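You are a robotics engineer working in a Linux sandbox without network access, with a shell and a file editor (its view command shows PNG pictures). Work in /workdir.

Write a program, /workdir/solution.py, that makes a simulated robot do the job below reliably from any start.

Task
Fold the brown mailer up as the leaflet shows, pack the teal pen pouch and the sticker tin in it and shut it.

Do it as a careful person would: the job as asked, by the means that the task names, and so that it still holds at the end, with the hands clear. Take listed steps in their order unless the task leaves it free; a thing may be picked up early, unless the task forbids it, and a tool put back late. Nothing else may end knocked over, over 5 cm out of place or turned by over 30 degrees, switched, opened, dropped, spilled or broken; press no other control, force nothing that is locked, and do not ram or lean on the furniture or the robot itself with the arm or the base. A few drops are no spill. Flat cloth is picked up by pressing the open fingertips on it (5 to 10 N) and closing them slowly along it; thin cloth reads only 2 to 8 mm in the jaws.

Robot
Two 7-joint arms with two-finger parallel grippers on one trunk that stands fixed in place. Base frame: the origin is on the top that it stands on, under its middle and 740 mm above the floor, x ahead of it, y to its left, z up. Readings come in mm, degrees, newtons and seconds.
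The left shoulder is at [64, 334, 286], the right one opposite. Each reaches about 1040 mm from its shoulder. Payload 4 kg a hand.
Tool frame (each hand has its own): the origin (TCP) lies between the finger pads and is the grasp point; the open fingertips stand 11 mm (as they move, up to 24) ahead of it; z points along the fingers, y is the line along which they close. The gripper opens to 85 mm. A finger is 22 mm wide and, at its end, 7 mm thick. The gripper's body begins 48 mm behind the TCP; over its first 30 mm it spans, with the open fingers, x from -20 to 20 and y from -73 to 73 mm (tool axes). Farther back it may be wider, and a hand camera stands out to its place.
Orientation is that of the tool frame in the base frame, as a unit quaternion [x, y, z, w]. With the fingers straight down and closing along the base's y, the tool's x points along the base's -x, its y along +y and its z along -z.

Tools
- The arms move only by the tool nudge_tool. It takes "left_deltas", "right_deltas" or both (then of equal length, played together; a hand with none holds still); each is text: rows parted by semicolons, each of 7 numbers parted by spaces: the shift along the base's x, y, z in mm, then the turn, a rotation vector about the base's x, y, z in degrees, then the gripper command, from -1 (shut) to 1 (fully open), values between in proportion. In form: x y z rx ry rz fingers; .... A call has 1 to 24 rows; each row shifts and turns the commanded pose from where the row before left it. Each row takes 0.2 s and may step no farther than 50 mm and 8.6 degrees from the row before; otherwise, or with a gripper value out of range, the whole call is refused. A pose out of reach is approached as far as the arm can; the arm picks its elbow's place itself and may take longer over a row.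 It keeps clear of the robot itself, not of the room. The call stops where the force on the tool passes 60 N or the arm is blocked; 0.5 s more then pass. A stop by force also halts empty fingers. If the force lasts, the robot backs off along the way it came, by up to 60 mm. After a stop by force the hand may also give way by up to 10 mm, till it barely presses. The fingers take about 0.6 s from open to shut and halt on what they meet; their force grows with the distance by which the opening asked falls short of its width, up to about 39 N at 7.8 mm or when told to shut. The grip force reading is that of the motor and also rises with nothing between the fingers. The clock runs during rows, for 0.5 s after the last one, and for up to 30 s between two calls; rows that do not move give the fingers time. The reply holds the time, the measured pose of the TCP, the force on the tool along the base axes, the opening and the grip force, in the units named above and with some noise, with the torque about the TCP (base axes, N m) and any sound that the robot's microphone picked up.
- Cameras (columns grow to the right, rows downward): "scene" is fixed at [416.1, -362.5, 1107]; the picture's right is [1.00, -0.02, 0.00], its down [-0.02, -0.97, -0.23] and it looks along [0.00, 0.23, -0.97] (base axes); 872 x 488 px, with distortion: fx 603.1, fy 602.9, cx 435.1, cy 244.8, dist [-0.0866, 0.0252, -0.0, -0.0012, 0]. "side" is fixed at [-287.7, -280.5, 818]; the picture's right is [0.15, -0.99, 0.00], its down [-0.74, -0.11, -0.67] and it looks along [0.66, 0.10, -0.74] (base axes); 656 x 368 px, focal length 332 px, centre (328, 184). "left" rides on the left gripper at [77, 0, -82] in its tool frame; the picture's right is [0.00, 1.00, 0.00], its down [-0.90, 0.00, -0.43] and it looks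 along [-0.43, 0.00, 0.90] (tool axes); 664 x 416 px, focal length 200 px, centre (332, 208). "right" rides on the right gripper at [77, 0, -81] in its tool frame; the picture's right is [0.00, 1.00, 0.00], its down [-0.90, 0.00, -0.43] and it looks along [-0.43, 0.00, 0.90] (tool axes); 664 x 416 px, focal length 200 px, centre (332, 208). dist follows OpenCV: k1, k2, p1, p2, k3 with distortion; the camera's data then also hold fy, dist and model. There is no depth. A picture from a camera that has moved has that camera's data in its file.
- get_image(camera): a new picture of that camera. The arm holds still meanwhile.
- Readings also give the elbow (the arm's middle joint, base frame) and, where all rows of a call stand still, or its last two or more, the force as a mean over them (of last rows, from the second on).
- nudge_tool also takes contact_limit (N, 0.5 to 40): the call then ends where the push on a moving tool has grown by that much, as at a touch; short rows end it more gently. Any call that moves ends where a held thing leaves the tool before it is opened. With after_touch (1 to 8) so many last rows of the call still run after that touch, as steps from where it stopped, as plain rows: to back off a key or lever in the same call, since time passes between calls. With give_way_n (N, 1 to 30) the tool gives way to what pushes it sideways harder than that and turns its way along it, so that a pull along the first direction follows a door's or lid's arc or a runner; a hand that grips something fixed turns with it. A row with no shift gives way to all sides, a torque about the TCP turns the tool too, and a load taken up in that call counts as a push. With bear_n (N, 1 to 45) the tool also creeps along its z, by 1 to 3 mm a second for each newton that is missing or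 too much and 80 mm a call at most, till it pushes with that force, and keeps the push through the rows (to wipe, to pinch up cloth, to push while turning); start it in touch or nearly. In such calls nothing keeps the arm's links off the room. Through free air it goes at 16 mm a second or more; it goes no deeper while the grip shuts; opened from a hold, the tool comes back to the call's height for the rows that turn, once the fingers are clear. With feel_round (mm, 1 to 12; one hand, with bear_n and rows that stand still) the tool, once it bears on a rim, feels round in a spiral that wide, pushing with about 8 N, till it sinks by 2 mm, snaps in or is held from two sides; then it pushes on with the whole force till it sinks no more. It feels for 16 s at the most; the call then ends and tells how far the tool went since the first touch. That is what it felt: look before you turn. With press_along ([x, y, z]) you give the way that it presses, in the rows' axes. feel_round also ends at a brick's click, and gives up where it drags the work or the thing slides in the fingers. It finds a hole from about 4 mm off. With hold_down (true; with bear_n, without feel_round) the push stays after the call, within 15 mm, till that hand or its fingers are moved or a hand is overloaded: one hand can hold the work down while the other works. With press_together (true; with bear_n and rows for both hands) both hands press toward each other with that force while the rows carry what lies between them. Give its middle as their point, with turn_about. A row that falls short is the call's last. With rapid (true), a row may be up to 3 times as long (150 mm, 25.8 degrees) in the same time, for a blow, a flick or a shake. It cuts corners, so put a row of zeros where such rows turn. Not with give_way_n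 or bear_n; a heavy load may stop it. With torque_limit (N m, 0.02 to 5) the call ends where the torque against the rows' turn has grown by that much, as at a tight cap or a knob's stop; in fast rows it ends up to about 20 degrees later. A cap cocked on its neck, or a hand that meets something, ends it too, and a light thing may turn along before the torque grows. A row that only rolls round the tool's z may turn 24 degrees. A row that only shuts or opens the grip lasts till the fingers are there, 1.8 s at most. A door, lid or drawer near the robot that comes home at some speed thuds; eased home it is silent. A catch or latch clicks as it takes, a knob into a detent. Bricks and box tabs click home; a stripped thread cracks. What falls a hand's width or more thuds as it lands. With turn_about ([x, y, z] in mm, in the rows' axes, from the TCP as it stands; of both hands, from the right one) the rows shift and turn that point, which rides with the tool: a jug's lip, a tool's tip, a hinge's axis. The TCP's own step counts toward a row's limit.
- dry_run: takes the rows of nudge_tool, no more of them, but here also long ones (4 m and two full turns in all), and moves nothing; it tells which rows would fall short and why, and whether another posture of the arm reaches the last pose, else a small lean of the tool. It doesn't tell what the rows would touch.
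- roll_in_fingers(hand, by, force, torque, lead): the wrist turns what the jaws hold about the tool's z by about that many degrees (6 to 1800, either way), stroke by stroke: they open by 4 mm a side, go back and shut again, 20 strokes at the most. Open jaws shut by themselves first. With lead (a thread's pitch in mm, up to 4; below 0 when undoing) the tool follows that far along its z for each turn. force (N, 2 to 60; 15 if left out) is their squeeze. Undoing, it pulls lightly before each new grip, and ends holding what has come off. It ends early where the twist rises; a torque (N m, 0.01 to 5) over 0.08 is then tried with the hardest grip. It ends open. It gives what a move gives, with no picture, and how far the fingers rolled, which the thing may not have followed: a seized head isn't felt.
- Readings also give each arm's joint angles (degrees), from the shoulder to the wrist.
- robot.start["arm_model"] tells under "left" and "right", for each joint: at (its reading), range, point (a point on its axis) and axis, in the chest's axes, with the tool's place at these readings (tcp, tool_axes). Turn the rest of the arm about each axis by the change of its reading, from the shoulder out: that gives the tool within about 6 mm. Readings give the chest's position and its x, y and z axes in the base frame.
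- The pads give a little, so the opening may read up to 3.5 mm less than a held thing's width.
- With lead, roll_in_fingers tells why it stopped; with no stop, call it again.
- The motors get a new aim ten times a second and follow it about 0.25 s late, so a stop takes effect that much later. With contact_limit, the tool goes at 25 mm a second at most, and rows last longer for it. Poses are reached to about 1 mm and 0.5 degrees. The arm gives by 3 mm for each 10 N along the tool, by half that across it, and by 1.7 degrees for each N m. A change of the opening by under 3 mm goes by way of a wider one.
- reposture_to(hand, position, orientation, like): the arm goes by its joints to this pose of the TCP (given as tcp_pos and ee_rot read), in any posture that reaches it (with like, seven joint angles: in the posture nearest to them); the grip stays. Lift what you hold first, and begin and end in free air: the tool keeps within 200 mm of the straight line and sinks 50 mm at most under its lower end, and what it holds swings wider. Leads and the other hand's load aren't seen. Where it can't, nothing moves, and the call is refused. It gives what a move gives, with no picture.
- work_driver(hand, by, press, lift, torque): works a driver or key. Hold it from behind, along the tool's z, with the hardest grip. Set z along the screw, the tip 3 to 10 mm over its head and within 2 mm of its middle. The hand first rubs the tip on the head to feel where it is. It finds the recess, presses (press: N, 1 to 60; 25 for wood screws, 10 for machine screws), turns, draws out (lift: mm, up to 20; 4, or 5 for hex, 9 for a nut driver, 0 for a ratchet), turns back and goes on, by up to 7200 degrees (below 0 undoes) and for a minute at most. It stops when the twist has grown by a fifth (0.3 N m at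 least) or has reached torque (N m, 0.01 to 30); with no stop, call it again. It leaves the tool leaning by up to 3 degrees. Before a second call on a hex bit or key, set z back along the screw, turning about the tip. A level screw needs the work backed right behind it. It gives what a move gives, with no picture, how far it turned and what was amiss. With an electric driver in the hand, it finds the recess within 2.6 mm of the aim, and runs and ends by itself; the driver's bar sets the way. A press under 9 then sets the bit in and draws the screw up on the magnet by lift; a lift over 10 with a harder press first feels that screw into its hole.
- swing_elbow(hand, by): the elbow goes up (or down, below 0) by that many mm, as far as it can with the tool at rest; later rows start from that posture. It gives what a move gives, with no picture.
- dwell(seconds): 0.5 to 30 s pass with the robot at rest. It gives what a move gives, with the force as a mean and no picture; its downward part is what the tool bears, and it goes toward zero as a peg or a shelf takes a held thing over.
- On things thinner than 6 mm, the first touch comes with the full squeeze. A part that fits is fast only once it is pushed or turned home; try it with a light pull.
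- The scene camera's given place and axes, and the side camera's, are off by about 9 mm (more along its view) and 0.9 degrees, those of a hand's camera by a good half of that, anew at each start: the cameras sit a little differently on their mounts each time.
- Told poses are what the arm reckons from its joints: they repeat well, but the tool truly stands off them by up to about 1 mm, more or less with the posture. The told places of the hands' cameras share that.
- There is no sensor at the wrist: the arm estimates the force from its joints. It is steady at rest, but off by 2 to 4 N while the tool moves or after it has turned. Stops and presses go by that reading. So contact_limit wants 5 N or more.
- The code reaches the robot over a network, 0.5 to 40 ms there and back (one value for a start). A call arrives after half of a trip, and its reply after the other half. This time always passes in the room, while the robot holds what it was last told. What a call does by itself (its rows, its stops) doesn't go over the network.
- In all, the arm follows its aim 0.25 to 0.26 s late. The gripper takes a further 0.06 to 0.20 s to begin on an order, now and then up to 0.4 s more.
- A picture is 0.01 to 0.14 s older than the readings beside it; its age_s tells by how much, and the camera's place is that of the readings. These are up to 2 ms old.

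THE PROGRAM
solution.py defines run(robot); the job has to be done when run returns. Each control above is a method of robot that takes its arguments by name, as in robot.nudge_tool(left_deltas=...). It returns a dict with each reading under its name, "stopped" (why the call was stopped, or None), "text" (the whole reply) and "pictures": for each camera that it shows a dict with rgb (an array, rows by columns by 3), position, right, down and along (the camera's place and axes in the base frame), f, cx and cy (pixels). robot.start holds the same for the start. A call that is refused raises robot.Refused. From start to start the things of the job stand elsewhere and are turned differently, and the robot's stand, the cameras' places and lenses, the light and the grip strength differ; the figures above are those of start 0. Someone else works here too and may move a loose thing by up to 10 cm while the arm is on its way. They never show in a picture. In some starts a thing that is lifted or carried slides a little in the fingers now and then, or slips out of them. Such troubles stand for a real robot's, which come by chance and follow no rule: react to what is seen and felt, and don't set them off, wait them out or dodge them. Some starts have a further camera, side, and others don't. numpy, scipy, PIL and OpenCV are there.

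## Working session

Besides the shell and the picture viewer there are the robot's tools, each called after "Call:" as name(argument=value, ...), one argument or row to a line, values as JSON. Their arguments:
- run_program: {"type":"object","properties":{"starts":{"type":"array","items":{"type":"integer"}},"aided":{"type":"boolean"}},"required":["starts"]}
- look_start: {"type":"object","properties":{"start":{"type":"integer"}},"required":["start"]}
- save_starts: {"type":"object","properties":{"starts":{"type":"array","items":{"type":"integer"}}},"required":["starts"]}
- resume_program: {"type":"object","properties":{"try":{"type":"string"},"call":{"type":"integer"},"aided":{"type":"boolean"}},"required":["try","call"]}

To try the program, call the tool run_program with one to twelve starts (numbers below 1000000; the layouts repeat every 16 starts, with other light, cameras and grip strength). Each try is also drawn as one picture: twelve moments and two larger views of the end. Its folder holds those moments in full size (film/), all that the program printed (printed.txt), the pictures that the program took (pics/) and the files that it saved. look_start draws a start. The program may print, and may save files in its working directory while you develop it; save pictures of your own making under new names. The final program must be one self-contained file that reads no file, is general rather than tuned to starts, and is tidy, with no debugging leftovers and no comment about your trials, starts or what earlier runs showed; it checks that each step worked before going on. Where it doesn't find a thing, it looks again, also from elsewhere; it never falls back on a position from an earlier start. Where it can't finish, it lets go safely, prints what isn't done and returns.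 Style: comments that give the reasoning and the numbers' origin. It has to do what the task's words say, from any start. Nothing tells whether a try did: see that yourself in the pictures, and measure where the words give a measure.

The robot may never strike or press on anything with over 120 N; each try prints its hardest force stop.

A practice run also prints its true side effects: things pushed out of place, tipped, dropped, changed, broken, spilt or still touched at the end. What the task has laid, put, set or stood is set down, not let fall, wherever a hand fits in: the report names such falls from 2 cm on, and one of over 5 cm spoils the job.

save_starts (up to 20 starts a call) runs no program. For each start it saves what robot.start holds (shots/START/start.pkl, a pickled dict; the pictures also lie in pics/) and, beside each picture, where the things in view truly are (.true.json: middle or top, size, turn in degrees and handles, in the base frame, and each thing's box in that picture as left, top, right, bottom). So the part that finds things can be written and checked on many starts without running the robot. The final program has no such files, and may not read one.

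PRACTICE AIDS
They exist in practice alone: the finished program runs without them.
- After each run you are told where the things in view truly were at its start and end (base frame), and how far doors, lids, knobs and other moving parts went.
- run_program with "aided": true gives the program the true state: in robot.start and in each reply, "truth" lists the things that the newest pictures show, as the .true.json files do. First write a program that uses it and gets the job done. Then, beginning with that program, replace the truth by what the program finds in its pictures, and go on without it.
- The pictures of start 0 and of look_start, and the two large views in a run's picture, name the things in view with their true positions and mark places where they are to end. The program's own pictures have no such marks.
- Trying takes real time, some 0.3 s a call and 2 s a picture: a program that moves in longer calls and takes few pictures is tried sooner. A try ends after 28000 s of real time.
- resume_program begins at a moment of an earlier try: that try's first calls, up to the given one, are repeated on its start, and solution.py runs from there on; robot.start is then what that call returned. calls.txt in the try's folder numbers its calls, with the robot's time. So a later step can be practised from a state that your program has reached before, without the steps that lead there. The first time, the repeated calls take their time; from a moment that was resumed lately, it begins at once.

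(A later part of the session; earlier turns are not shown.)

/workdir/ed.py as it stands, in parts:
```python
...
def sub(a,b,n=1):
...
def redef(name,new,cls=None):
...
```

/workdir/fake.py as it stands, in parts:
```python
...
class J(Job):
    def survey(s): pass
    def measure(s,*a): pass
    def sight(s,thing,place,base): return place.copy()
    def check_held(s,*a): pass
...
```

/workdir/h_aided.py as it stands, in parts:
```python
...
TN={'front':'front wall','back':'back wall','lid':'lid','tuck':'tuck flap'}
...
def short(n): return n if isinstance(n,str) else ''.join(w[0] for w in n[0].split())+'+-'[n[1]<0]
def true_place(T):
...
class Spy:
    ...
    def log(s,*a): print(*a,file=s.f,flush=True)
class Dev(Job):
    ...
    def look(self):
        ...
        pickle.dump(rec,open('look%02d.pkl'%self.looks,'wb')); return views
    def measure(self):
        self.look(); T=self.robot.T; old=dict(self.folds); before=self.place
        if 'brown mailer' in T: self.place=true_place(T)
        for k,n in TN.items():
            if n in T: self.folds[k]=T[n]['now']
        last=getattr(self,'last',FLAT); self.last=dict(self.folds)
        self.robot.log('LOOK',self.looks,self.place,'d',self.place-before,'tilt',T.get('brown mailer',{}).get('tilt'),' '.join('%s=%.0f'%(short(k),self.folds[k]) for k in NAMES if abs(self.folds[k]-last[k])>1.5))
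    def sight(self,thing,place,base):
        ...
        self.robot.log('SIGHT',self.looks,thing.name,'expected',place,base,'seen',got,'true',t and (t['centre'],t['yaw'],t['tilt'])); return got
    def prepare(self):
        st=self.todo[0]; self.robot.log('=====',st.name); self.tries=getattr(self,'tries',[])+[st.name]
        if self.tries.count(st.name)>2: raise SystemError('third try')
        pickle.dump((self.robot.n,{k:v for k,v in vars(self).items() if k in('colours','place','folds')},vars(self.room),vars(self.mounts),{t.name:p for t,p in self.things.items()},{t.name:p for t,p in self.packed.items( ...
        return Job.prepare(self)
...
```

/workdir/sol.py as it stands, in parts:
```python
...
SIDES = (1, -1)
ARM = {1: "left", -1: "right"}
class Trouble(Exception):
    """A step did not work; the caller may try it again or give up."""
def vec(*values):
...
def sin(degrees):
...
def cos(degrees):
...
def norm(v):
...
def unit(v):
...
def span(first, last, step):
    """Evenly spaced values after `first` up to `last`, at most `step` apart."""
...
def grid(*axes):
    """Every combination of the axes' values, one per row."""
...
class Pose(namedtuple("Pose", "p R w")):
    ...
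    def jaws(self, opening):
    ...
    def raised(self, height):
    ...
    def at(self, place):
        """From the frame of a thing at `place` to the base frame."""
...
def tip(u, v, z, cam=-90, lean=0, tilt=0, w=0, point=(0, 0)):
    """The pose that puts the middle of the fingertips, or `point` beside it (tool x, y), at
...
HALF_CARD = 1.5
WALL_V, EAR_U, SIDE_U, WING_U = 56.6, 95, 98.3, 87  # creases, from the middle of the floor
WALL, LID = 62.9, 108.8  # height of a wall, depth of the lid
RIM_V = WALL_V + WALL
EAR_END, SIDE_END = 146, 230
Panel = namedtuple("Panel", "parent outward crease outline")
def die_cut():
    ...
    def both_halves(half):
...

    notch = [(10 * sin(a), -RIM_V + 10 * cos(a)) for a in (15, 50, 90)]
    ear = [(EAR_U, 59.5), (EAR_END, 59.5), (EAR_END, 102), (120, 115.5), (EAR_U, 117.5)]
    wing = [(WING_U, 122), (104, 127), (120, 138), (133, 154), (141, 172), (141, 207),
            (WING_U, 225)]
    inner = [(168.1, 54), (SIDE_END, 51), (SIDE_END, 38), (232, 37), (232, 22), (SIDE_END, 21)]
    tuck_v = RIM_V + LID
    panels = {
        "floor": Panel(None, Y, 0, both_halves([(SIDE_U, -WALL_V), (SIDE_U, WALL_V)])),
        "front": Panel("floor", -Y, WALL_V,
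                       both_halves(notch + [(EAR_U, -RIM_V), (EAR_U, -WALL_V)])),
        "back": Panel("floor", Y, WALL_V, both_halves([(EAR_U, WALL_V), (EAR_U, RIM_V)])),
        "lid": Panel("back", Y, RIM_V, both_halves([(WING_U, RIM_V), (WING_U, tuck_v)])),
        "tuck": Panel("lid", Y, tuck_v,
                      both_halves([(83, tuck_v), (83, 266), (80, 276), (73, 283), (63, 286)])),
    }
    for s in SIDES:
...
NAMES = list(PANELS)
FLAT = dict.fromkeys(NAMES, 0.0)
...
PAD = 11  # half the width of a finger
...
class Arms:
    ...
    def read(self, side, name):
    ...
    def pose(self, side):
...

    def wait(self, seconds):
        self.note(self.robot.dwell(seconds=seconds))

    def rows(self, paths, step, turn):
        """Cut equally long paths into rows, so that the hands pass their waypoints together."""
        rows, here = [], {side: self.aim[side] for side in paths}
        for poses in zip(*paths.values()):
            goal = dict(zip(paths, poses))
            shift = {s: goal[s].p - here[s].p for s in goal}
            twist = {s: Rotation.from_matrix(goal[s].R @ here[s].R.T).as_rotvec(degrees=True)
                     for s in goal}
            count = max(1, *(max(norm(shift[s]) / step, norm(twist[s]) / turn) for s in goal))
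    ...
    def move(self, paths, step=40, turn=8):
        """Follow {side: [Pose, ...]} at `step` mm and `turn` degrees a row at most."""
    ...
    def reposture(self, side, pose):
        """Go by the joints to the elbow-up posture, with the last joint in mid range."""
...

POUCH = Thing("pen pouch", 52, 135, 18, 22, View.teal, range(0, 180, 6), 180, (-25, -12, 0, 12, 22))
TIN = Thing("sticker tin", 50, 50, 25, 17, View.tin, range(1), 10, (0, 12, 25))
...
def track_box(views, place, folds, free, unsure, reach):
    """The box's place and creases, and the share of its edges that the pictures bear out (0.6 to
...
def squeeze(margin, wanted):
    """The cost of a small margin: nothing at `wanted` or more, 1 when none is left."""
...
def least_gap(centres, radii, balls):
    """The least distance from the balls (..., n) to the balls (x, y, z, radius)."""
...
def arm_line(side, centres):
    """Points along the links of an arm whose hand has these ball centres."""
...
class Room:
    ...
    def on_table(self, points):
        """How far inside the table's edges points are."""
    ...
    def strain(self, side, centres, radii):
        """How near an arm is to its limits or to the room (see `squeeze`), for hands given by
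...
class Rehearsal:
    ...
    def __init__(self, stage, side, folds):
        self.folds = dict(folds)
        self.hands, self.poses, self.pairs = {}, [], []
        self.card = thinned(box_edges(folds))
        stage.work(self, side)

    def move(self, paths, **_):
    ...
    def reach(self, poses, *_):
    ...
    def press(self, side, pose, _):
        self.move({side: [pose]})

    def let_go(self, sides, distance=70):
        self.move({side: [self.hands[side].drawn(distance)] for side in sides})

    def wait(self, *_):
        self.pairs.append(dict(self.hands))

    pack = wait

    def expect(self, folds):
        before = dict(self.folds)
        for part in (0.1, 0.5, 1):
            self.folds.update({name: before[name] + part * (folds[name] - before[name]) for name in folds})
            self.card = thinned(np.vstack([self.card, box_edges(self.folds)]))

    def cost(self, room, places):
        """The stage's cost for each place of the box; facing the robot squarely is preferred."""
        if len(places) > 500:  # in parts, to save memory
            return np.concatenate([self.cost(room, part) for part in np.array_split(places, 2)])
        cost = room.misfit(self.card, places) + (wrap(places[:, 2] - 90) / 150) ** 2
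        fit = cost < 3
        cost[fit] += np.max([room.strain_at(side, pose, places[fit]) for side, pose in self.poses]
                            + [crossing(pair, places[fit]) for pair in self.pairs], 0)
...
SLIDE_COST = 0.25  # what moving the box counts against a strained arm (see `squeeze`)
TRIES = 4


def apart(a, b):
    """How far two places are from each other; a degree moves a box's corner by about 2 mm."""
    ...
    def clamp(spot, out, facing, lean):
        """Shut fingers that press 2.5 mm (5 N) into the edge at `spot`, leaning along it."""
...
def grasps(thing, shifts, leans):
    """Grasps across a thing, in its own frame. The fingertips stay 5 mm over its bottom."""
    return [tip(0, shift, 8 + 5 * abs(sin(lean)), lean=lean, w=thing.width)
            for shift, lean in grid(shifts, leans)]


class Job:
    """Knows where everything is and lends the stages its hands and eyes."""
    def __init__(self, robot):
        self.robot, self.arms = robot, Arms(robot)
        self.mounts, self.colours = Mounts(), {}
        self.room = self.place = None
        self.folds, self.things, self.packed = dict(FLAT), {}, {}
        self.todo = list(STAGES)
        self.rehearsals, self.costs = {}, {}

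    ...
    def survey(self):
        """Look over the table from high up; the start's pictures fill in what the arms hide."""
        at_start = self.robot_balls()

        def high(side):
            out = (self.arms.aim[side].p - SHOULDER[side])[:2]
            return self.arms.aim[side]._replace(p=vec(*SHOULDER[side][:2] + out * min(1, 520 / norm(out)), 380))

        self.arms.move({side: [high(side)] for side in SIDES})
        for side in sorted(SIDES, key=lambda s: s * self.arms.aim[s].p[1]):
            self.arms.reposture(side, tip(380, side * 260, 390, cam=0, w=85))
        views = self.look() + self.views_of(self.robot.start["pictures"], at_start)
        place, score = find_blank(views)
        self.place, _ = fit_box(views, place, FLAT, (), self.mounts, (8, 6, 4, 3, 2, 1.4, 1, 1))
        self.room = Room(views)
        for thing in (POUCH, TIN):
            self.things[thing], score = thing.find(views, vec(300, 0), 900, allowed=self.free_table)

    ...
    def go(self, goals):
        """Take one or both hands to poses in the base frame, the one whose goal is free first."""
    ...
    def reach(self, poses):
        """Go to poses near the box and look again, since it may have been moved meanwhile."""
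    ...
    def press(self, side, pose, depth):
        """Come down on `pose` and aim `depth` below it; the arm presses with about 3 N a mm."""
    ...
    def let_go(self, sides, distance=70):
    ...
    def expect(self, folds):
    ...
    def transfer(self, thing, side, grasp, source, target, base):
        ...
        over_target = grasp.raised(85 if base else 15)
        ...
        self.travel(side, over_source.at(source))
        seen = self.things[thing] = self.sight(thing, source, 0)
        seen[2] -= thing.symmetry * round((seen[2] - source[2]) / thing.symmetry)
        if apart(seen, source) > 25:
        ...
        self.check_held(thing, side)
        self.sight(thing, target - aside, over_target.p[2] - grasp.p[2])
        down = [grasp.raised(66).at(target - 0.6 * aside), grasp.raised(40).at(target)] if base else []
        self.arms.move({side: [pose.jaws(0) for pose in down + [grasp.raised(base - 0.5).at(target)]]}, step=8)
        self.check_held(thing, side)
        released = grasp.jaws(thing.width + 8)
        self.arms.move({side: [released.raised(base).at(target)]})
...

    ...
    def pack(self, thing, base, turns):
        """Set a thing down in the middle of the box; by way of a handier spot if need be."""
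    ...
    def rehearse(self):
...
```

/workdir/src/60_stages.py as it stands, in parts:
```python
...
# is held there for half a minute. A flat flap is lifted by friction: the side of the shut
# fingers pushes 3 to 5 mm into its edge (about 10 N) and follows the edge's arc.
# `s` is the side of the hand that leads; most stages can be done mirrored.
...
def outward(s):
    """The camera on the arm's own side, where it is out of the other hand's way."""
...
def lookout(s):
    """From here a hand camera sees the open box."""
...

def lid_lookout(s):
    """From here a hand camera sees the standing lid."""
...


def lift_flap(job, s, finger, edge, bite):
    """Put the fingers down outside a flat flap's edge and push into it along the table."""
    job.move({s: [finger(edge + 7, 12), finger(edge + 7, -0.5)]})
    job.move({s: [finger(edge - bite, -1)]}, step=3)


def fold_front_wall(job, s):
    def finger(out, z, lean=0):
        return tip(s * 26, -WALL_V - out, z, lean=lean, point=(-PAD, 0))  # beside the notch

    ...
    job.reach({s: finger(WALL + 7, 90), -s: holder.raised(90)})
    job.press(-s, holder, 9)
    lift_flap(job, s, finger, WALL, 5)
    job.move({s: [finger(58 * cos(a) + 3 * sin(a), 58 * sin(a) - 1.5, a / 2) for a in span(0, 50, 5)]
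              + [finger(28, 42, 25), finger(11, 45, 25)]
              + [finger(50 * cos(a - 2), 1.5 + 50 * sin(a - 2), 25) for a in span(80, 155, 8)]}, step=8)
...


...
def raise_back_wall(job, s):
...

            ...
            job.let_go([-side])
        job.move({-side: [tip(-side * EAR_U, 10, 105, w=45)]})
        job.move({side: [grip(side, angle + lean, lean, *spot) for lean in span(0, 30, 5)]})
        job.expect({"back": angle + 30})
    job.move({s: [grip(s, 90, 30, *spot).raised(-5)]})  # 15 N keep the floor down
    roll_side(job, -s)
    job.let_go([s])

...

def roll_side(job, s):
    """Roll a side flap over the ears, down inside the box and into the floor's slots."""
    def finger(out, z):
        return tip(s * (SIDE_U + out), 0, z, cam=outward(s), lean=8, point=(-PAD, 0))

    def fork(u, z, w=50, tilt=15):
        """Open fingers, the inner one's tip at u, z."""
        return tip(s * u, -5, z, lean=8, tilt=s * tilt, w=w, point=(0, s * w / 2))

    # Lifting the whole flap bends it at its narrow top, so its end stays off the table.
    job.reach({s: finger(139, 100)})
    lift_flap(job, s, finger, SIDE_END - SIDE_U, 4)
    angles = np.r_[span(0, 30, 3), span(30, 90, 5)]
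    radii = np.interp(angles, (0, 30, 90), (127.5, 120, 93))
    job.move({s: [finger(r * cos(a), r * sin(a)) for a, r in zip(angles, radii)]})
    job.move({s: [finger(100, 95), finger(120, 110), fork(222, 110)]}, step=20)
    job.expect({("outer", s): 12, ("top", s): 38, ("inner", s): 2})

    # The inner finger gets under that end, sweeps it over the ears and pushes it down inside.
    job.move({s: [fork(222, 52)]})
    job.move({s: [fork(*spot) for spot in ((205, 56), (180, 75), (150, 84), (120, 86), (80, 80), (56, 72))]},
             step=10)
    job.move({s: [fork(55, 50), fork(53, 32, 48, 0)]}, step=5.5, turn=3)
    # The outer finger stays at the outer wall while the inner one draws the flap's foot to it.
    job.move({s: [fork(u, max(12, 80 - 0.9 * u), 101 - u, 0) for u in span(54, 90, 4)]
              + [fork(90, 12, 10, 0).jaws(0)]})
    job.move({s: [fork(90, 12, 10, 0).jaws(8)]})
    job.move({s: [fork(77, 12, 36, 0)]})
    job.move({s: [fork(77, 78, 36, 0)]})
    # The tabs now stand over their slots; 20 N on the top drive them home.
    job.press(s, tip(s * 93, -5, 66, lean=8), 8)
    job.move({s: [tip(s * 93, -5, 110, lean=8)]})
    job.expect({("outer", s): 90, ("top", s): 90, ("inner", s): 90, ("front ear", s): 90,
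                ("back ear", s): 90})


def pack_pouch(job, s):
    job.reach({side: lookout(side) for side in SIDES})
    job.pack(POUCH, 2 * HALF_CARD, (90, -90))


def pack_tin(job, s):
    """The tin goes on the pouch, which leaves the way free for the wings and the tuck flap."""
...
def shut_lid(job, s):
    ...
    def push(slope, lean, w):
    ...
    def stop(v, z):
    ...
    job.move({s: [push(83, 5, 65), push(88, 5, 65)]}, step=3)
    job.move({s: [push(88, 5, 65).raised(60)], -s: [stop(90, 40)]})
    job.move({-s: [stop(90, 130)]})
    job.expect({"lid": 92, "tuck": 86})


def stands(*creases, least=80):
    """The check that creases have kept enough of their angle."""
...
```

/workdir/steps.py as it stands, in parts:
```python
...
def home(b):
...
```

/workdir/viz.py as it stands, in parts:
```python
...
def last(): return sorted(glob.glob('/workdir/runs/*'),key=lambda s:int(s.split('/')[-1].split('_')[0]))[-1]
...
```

```bash
cd /workdir && python3 - <<'E'
import ed
# the floor may tip about the back crease
ed.sub('''        "floor": Panel(None, Y, 0, both_halves([(SIDE_U, -WALL_V), (SIDE_U, WALL_V)])),''',
'''        # The floor's angle is to the table: the lid's weight can tip it up about its back edge.
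        "floor": Panel(None, -Y, -WALL_V, both_halves([(SIDE_U, -WALL_V), (SIDE_U, WALL_V)])),''')
ed.redef('lift_flap','''
def lift_flap(job, s, finger, edge, bite):
    """Put the fingers down outside a flat flap's edge and push into it. Returns their height:
    on the table, or lower where the flap hangs over the table's edge and droops."""
    low = -5 if job.overhangs(finger(edge, 0)) else -1
    job.move({s: [finger(edge + 7, 12), finger(edge + 7, low + 0.5)]})
    job.move({s: [finger(edge - bite, low)]}, step=3)
    return low
''')
ed.sub('''    job.press(-s, holder, 9)
    lift_flap(job, s, finger, WALL, 5)
    job.move({s: [finger(58 * cos(a) + 3 * sin(a), 58 * sin(a) - 1.5, a / 2) for a in span(0, 50, 5)]
''','''    job.press(-s, holder, 12)
    low = lift_flap(job, s, finger, WALL, 6.5)
    job.move({s: [finger(56.5 * cos(a), low + 56.5 * sin(a), min(25, 1.7 * a)) for a in span(0, 50, 4)]
''')
ed.sub('''    job.press(-s, holder, 9)
    lift_flap(job, s, finger, EAR_END - EAR_U, 3.5)
    job.move({s: [finger(48 * cos(a) + 3 * sin(a), 48 * sin(a))''','''    job.press(-s, holder, 10)
    lift_flap(job, s, finger, EAR_END - EAR_U, 4.5)
    job.move({s: [finger(46.5 * cos(a) + 4 * sin(a), 47 * sin(a))''')
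ed.sub("fingers pushes 3 to 5 mm into its edge (about 10 N) and follows the edge's arc.","fingers pushes some 6 mm into its edge (12 N), follows the edge's arc and, once off the\n# table, leans back to make a ramp.")
ed.redef('roll_side','''
def roll_side(job, s):
    """Roll a side flap over the ears, down inside the box and into the floor's slots."""
    def finger(out, z, tilt=0):
        return tip(s * (SIDE_U + out), 0, z, cam=outward(s), lean=8, tilt=s * tilt, point=(-PAD, 0))

    def fork(u, z, w=50, tilt=15):
        """Open fingers, the inner one's tip at u, z."""
        return tip(s * u, -5, z, lean=8, tilt=s * tilt, w=w, point=(0, s * w / 2))

    # Lifted on a shrinking radius, the flap bends at its narrow top and its end stays raised.
    job.reach({s: finger(139, 100)})
    lift_flap(job, s, finger, SIDE_END - SIDE_U, 7)
    angles = np.r_[span(0, 30, 3), span(30, 90, 5)]
    radii = np.interp(angles, (0, 12, 30, 60, 90), (124.5, 121, 112, 100, 88))
    tilts = np.interp(angles, (0, 9, 30, 60), (0, 15, 15, 0))
    job.move({s: [finger(r * cos(a), r * sin(a), tilt) for a, r, tilt in zip(angles, radii, tilts)]})
    job.move({s: [finger(100, 95), finger(120, 110), fork(222, 110)]}, step=20)
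    job.expect({("outer", s): 12, ("top", s): 40, ("inner", s): 2})

    # The inner finger gets under that end, sweeps it over the ears and pushes it down inside.
    job.move({s: [fork(222, 52)]})
    job.move({s: [fork(*spot) for spot in ((205, 56), (180, 75), (150, 84), (120, 86), (80, 80), (56, 72))]},
             step=10)
    job.listen()
    job.move({s: [fork(55, 50), fork(53, 32, 48, 0)]}, step=5.5, turn=3)
    # The outer finger stays at the outer wall while the inner one draws the flap's foot to it.
    job.move({s: [fork(u, max(12, 80 - 0.9 * u), 101 - u, 0) for u in span(54, 90, 4)]
              + [fork(90, 12, 10, 0).jaws(0)]})
    job.move({s: [fork(90, 12, 10, 0).jaws(8)]})
    job.move({s: [fork(77, 12, 36, 0)]})
    job.move({s: [fork(77, 78, 36, 0)]})
    # The tabs now stand over their slots; 20 N on the top drive them home.
    job.press(s, tip(s * 93, -5, 66, lean=8), 9)
    job.move({s: [tip(s * 93, -5, 110, lean=8)]})
    if job.listen() < 2:
        raise Trouble("the side's tabs did not click home")
    job.expect(dict.fromkeys(side_creases(s), 90))
    job.locked.add(s)
''')
ed.sub('''def lift_flap(''','''def side_creases(s):
    return [(name, s) for name in ("outer", "top", "inner", "front ear", "back ear")]


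def lift_flap(''')
ed.sub('''        job.move({-side: [tip(-side * EAR_U, 10, 105, w=45)]})''','''        job.move({-side: [tip(-side * 115, -15, 115, w=45)]})''')
ed.sub('''job.expect({"back": angle + 30})''','''job.expect({"back": angle + 30, "floor": 0})''')
ed.sub('''    job.move({s: [push(88, 5, 65).raised(60)], -s: [stop(90, 40)]})
    job.move({-s: [stop(90, 130)]})
    job.expect({"lid": 92, "tuck": 86})
''','''    job.move({s: [push(88, 5, 65).raised(60)], -s: [stop(90, 40)]})
    job.move({-s: [stop(90, 130)]})
    job.expect({"lid": 92, "tuck": 86})
    job.reach({side: lookout(side) for side in SIDES})
''')
ed.redef('lid_lookout','')
import re
s=open('src/60_stages.py').read(); s=s[:s.index('def stands(')]+'''def stands(least):
    """The check that a stage's creases have kept at least this angle."""
    return lambda job, stage: all(job.folds[name] >= least for name in stage.creases)


# `sides` are the hands that may lead; `creases` are measured afresh after the stage.
Stage = namedtuple("Stage", "name work sides creases done")
STAGES = [
    Stage("fold the front wall", fold_front_wall, SIDES, ("front",), stands(80)),
    *(Stage(f"fold the {ARM[s]} back ear", fold_back_ear, (s,), (("back ear", s),), stands(70))
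      for s in SIDES),
    Stage("fold the front ears", fold_front_ears, (1,), (("front ear", 1), ("front ear", -1)), stands(70)),
    Stage("raise the back wall", raise_back_wall, SIDES, (), lambda job, _: job.locked),
    *(Stage(f"fold the {ARM[s]} side", fold_other_side, (s,), (), lambda job, stage: stage.sides[0] in job.locked)
      for s in SIDES),
    Stage("pack the pen pouch", pack_pouch, (1,), (), lambda job, _: POUCH in job.packed),
    Stage("pack the sticker tin", pack_tin, (1,), (), lambda job, _: TIN in job.packed),
    Stage("crease the tuck flap", crease_tuck, SIDES, ("tuck",), stands(25)),
    Stage("fold the wings in", fold_wings, SIDES, ("lid",), stands(48)),
    Stage("shut the lid", shut_lid, SIDES, ("lid",), stands(86)),
]


'''; open('src/60_stages.py','w').write(s)
ed.sub('''        self.folds = dict(folds)
        self.hands,''','''        self.folds, self.locked = dict(folds), set()
        self.hands,''')
ed.sub('''    pack = wait
''','''    pack = wait

    def listen(self):
        return 2

    def overhangs(self, _):
        return False
''')
ed.sub('''self.folds, self.things, self.packed = dict(FLAT), {}, {}''','''self.folds, self.locked = dict(FLAT), set()
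        self.things, self.packed = {}, {}''')
ed.sub('''    def wait(self, seconds):
        self.arms.wait(seconds)
''','''    def wait(self, seconds):
        self.arms.wait(seconds)

    def listen(self):
        """The number of clicks heard since the last time."""
        clicks, self.arms.clicks = self.arms.clicks, 0
        return clicks

    def overhangs(self, pose):
        return self.room.on_table(pose.at(self.place).p) < -30
''')
ed.redef('measure','''
    def measure(self, unsure=(), guesses=({},), reach=120):
        """Update the box's place and creases from new pictures; the best of `guesses` counts."""
        views, found = self.look(), []
        fixed = sum(map(side_creases, self.locked), [])
        for folds in ({**self.folds, **guess} for guess in guesses):
            free = [name for name in NAMES if name in unsure or abs(folds[name]) > 4 and name not in fixed]
            found.append(track_box(views, self.place, folds, free, unsure, reach))
        place, folds, share = max(found, key=lambda state: state[2])
        if share < 0.45:
            raise Trouble("the box does not look as it should")
        self.place, self.folds = place, folds
''','Job')
ed.redef('sight','''
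    def find(self, thing):
        """Find a thing on the table near where it was, or else anywhere, looking from high up."""
        place, score = thing.find(self.look(), self.things[thing], 130, allowed=self.free_table)
        for overview in OVERVIEWS:
            if score < 0.3:
                self.go(overview)
                place, score = thing.find(self.look(), vec(300, 0), 900, allowed=self.free_table)
        if score < 0.3:
            raise Trouble(f"the {thing.name} is nowhere to be seen")
        self.things[thing] = place
        return place
''','Job')
ed.sub('''TRIES = 4
''','''TRIES = 4
OVERVIEWS = [{side: tip(x, side * y, 390, cam=0, w=85) for side in SIDES} for x, y in ((380, 260), (420, 90))]
''')
ed.sub("self.arms.reposture(side, tip(380, side * 260, 390, cam=0, w=85))","self.arms.reposture(side, OVERVIEWS[0][side])")
ed.sub('''        seen = self.things[thing] = self.sight(thing, source, 0)
''','''        seen = self.find(thing)
''')
ed.sub('''        self.sight(thing, target - aside, over_target.p[2] - grasp.p[2])
''','''        self.look()
''')
ed.sub("released = grasp.jaws(thing.width + 8)","released = grasp.jaws(thing.width + 5)")
ed.sub("tip(0, shift, 8 + 5 * abs(sin(lean)), lean=lean","tip(0, shift, thing.height / 2 + 2 * abs(sin(lean)), lean=lean")
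ed.sub("The fingertips stay 5 mm over its bottom.","The fingers cover its upper half.")
ed.sub('''def pack_pouch(job, s):
    job.reach({side: lookout(side) for side in SIDES})
    job.pack(POUCH, 2 * HALF_CARD, (90, -90))''','''def pack_pouch(job, _):
    """The hand opens 4 mm short of the floor: any deeper, its knuckles wedge between the walls."""
    job.reach({side: lookout(side) for side in SIDES})
    job.pack(POUCH, 2 * HALF_CARD + 4.5, (90, -90))''')
ed.sub("def pack_tin(job, s)","def pack_tin(job, _)")
ed.sub("(-25, -12, 0, 12, 22))","(-12, 0, 12))")
ed.redef('work','''
    def recover(self, stage):
        """Let go, step back and see what state the box is in."""
        self.let_go(SIDES)
        self.go(OVERVIEWS[0])
        guesses = [{}]
        if stage.work is raise_back_wall and not self.locked:
            guesses = [{"floor": angle, "back": angle} for angle in (0, 20, 42)]
        self.measure(stage.creases, guesses, 160)

    def work(self):
        self.survey()
        self.rehearse()
        while self.todo:
            stage = self.todo[0]
            for _ in range(TRIES):
                if stage.done(self, stage):
                    break
                try:
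                    stage.work(self, self.prepare())
                    self.measure(stage.creases)
                except Trouble as trouble:
                    print(f"{stage.name}: {trouble}")
                    self.recover(stage)
            if not stage.done(self, stage):
                raise Trouble(f"could not {stage.name}")
            self.todo.pop(0)
''','Job')
s=open('h_aided.py').read(); a=s.index('    def measure(self):'); b=s.index('    def prepare(self):')
s=s[:a]+'''    def measure(self,*a,**k):
        before=self.place
        try: Job.measure(self,*a,**k)
        finally:
            T=self.robot.T; tf={k:T[n]['now'] for k,n in TN.items() if n in T}; last=getattr(self,'last',FLAT); self.last={**last,**tf}; t=T.get('brown mailer')
            self.robot.log('LOOK',self.looks,self.place.round().astype(int),'moved %.0f'%apart(self.place,before),*(['err',self.place-true_place(T)]+['tilt',t['tilt'],t['centre'][2]]*(t['tilt']>0 or t['centre'][2]>2) if t else []),
              ' '.join('%s=%.0f(%.0f)'%(short(k),tf[k],self.folds[k]) for k in tf if abs(tf[k]-last[k])>2.5 or abs(tf[k]-self.folds[k])>8) if T else ' '.join('%s=(%.0f)'%(short(k),self.folds[k]) for k in (a[0] if a else ())))
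    def find(self,thing):
        place=self.things[thing]; got=Job.find(self,thing); t=self.robot.T.get({POUCH:'teal pen pouch',TIN:'sticker tin'}[thing])
        self.robot.log('SIGHT',self.looks,thing.name,'expected',place,'seen',got,'true',t and (t['centre'],t['yaw'],t['tilt'])); return got
    def recover(self,stage):
        self.robot.log('TROUBLE',sys.exc_info()[1]); Job.recover(self,stage)
'''+s[b:]
open('h_aided.py','w').write(s)
s=open('fake.py').read().replace("def sight(s,thing,place,base): return place.copy()","def find(s,thing): return s.things[thing].copy()\n    def look(s): pass\n    def listen(s): return 2"); open('fake.py','w').write(s)
E
./mk h_aided.py;  timeout 550 python3 fake.py 1 3 6 > /tmp/a & timeout 550 python3 fake.py 10 12 0 >/tmp/b; wait; cat /tmp/a /tmp/b | sed "s/'gap fold_back_ear': -4.0//"
```

```text
== 1  T r tin 1 y-5 lean15 [260  86  59] [325 370  30]  S 12 [1, -1] [336   0  90]  T pouch -1 y-4 lean12 [ 182 -568  -44] [334   0 180]  T r tin 1 y-4 lean12 [325 370  40] [334   0  90]
   433s sim, 27s cpu {'gap fold_back_ear': -3.0}
== 3  S 12 [-1, 1] [222 -88  58]  S 12 [1, -1] [336   0  90]  T pouch -1 y-10 lean30 [ 265 -399  144] [ 290 -295  120]  T pouch -1 y-4 lean12 [ 290 -295  120] [334   0 180]  T r tin -1 y-9 lean25 [ 62 220  35] [334   0  90]
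   443s sim, 30s cpu {'gap slide>reach>travel': -69.0, 'gap reach>make_way>travel': -17.0, 'strain prepare>slide': 1.0, 'gap fold_back_ear': -3.0}
== 6  T r tin 1 y-10 lean30 [ 80 234  13] [290 510  30]  S 12 [1, -1] [264 -40  70]  S 10 [1] [288  60  90]  S 8 [1] [252  40  50]  S 6 [1] [264 -20 100]  T pouch -1 y-10 lean30 [ 196 -338   74] [ 290 -295  180]  T pouch 1 y0 lean0 [ 290 -295  360] [262 -20  10]  T r tin 1 y0 lean0 [290 510  30] [262 -20 100]
   487s sim, 23s cpu {'gap fold_back_ear': -3.0}
== 10  S 12 [1, -1] [348 -20  90]  T pouch -1 y-10 lean30 [ 231 -424  138] [ 325 -505    0]  T pouch -1 y0 lean0 [ 325 -505    0] [346 -20 180]  T r tin 1 y-9 lean25 [217 341  94] [346 -20  90]  S 2 [1] [312   0  90]
   436s sim, 25s cpu {'gap fold_back_ear': -3.0}
== 12  T r tin 1 y-5 lean15 [254 371 100] [325 510 180]  S 12 [1, -1] [336   0  90]  T pouch 1 y4 lean-12 [ 200 -290   11] [334   0   0]  T r tin 1 y0 lean0 [325 510 180] [334   0  90]
   423s sim, 27s cpu {'gap fold_back_ear': -3.0}
== 0  S 12 [1, -1] [ 420 -240   80]  S 9 [1] [ 420 -240  100]  T pouch 1 y-10 lean30 [  18 -120   90] [150 -85 120]  T pouch -1 y-4 lean12 [150 -85 120] [ 418 -240  190]  T r tin -1 y-9 lean25 [822 -46 269] [ 418 -240  100]  S 3 [1] [ 324 -160  100]
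   457s sim, 33s cpu {'gap fold_back_ear': -3.0}
```

```bash
cd /workdir && python3 - <<'E'
import ed
ed.sub('''    edges += [(vec(u, 286, 0), vec(u, -RIM_V, 0)) for u in (-45, 45)]
    return [{side: clamp(a, unit(a - b), facing_a, lean_a), -side: clamp(b, unit(b - a), facing_b, lean_b)}
            for a, b in edges for side in SIDES
            for facing_a, facing_b, lean_a, lean_b in grid(SIDES, SIDES, (-20, 0, 20), (-20, 0, 20))]
''','''    edges += [(vec(s * u, back, 0), vec(s * u, front, 0))
              for s in SIDES for u, back, front in ((45, 286, -RIM_V), (135, 58, -58), (195, 52.7, -52.7))[::2]]
    return [{side: clamp(a, unit(a - b), facing_a, lean_a), -side: clamp(b, unit(b - a), facing_b, lean_b)}
            for a, b in edges for side in SIDES
            for facing_a, facing_b, lean_a, lean_b in grid(SIDES, SIDES, (-20, 0, 20), (-20, 0, 20))
            if norm(a - b) > 200 or facing_a == facing_b == 1]  # no camera fits between near hands
'''.replace("(135, 58, -58), ","").replace("[::2]",""))
ed.sub('''            cost = self.strain(side, centres, radii) + 3 * squeeze(least_gap(centres, radii, others), 15)
''','''            cost = self.strain(side, centres, radii) + 3 * squeeze(least_gap(centres, radii, others), 15)
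            cost += squeeze(least_gap(arm_line(side, centres)[:, 5:], 45, others), 15)
''')
E
./mk h_aided.py;  timeout 550 python3 fake.py 3 8 2 11 > /tmp/a & timeout 550 python3 fake.py 14 13 9 15 >/tmp/b; wait; cat /tmp/a /tmp/b | sed "s/'gap fold_back_ear': -3.0//"
```

```text
== 3  S 12 [-1, 1] [336   0  90]  T pouch -1 y-10 lean30 [ 265 -399  144] [ 290 -295  120]  T pouch -1 y-4 lean12 [ 290 -295  120] [334   0 180]  T r tin -1 y-9 lean25 [ 62 220  35] [334   0  90]
   426s sim, 25s cpu {}
== 8  S 11 [1] [288 -60  90]  S 10 [1] [288  60  90]  T r tin 1 y-10 lean30 [214 342  62] [255 580  60]  S 8 [1] [252  40  50]  T pouch 1 y-45 lean30 [ 155 -310  189] [ 290 -470  180]  S 6 [1] [264 -20 100]  T pouch -1 y-4 lean12 [ 290 -470  360] [262 -20 190]  T r tin 1 y0 lean0 [255 580  60] [262 -20 100]
   526s sim, 29s cpu {'strain make_way_for>make_way>travel': 23.5, , 'strain transfer>transfer>travel': 2.1, 'strain prepare>transfer>transfer': 2.1, 'gap make_way_for>make_way>travel': -1.0}
== 2  T pouch 1 y0 lean0 [652 155  64] [675  90 150]  T r tin -1 y-10 lean30 [ 17 133 447] [ 150 -120  150]  S 12 [-1, 1] [408 240 100]  S 9 [1] [408 240  80]  T pouch 1 y0 lean0 [675  90 150] [406 240 170]  S 4 [1] [324 160  80]  T r tin -1 y-10 lean30 [ 150 -120  180] [150 -15 150]  T r tin -1 y0 lean0 [150 -15 150] [322 160  80]
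   465s sim, 32s cpu {'strain transfer>transfer>travel': 3.8, 'strain prepare>transfer>transfer': 5.1, 'strain prepare>slide': 1.1, , 'strain pack>transfer>transfer': 4.3}
== 11  T r tin -1 y-10 lean30 [145 171 383] [150 370  60]  S 12 [1, -1] [336   0  90]  T pouch -1 y-4 lean12 [ 228 -517  -48] [334   0 180]  T r tin -1 y-9 lean25 [150 370  70] [334   0  90]
   439s sim, 21s cpu {}
== 14  T r tin 1 y-5 lean15 [  37 -133   98] [465 -85  30]  S 12 [1, -1] [ 29 -19 141]  S 12 [1, -1] [180  20 130]  S 11 [1] [324 -40 100]  T r tin -1 y5 lean-15 [465 -85 220] [ 535 -120  150]  S 9 [1] [ 372 -160  110]  S 6 [1] [312 -40 100]  S 5 [1] [ 288 -160   90]  T pouch 1 y-4 lean12 [ 72 545 164] [ 286 -160    0]  T r tin -1 y0 lean0 [ 535 -120  250] [ 286 -160   90]
   529s sim, 41s cpu {'strain slide>reach>travel': 2.9, 'strain fold_front_wall>reach>travel': 1.9, , 'strain fold_wings>pinch': 0.9, 'strain fold_wings': 1.0}
== 13  T r tin 1 y-5 lean15 [120 110 365] [325 370  30]  S 12 [1, -1] [336   0  90]  T pouch -1 y0 lean0 [ 177 -606  -32] [334   0 180]  T r tin 1 y-4 lean12 [325 370  40] [334   0  90]
   432s sim, 23s cpu {}
== 9  T r tin -1 y-10 lean30 [109  46  49] [185 370  30]  S 12 [1, -1] [336   0  90]  S 7 [1] [312 -20  90]  T pouch -1 y0 lean0 [ 206 -594   34] [310 -20 180]  T r tin -1 y-9 lean25 [185 370  60] [310 -20  90]
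   449s sim, 21s cpu {}
== 15  T r tin 1 y-5 lean15 [270 236  99] [255 300  90]  T pouch 1 y40 lean-15 [ 186 -298   10] [ 325 -435    0]  T r tin 1 y-5 lean15 [255 300 440] [325 510  90]  S 11 [1] [336   0  90]  T pouch -1 y-4 lean12 [ 325 -435    0] [334   0 180]  T r tin 1 y0 lean0 [325 510  90] [334   0  90]
   453s sim, 21s cpu {}
```

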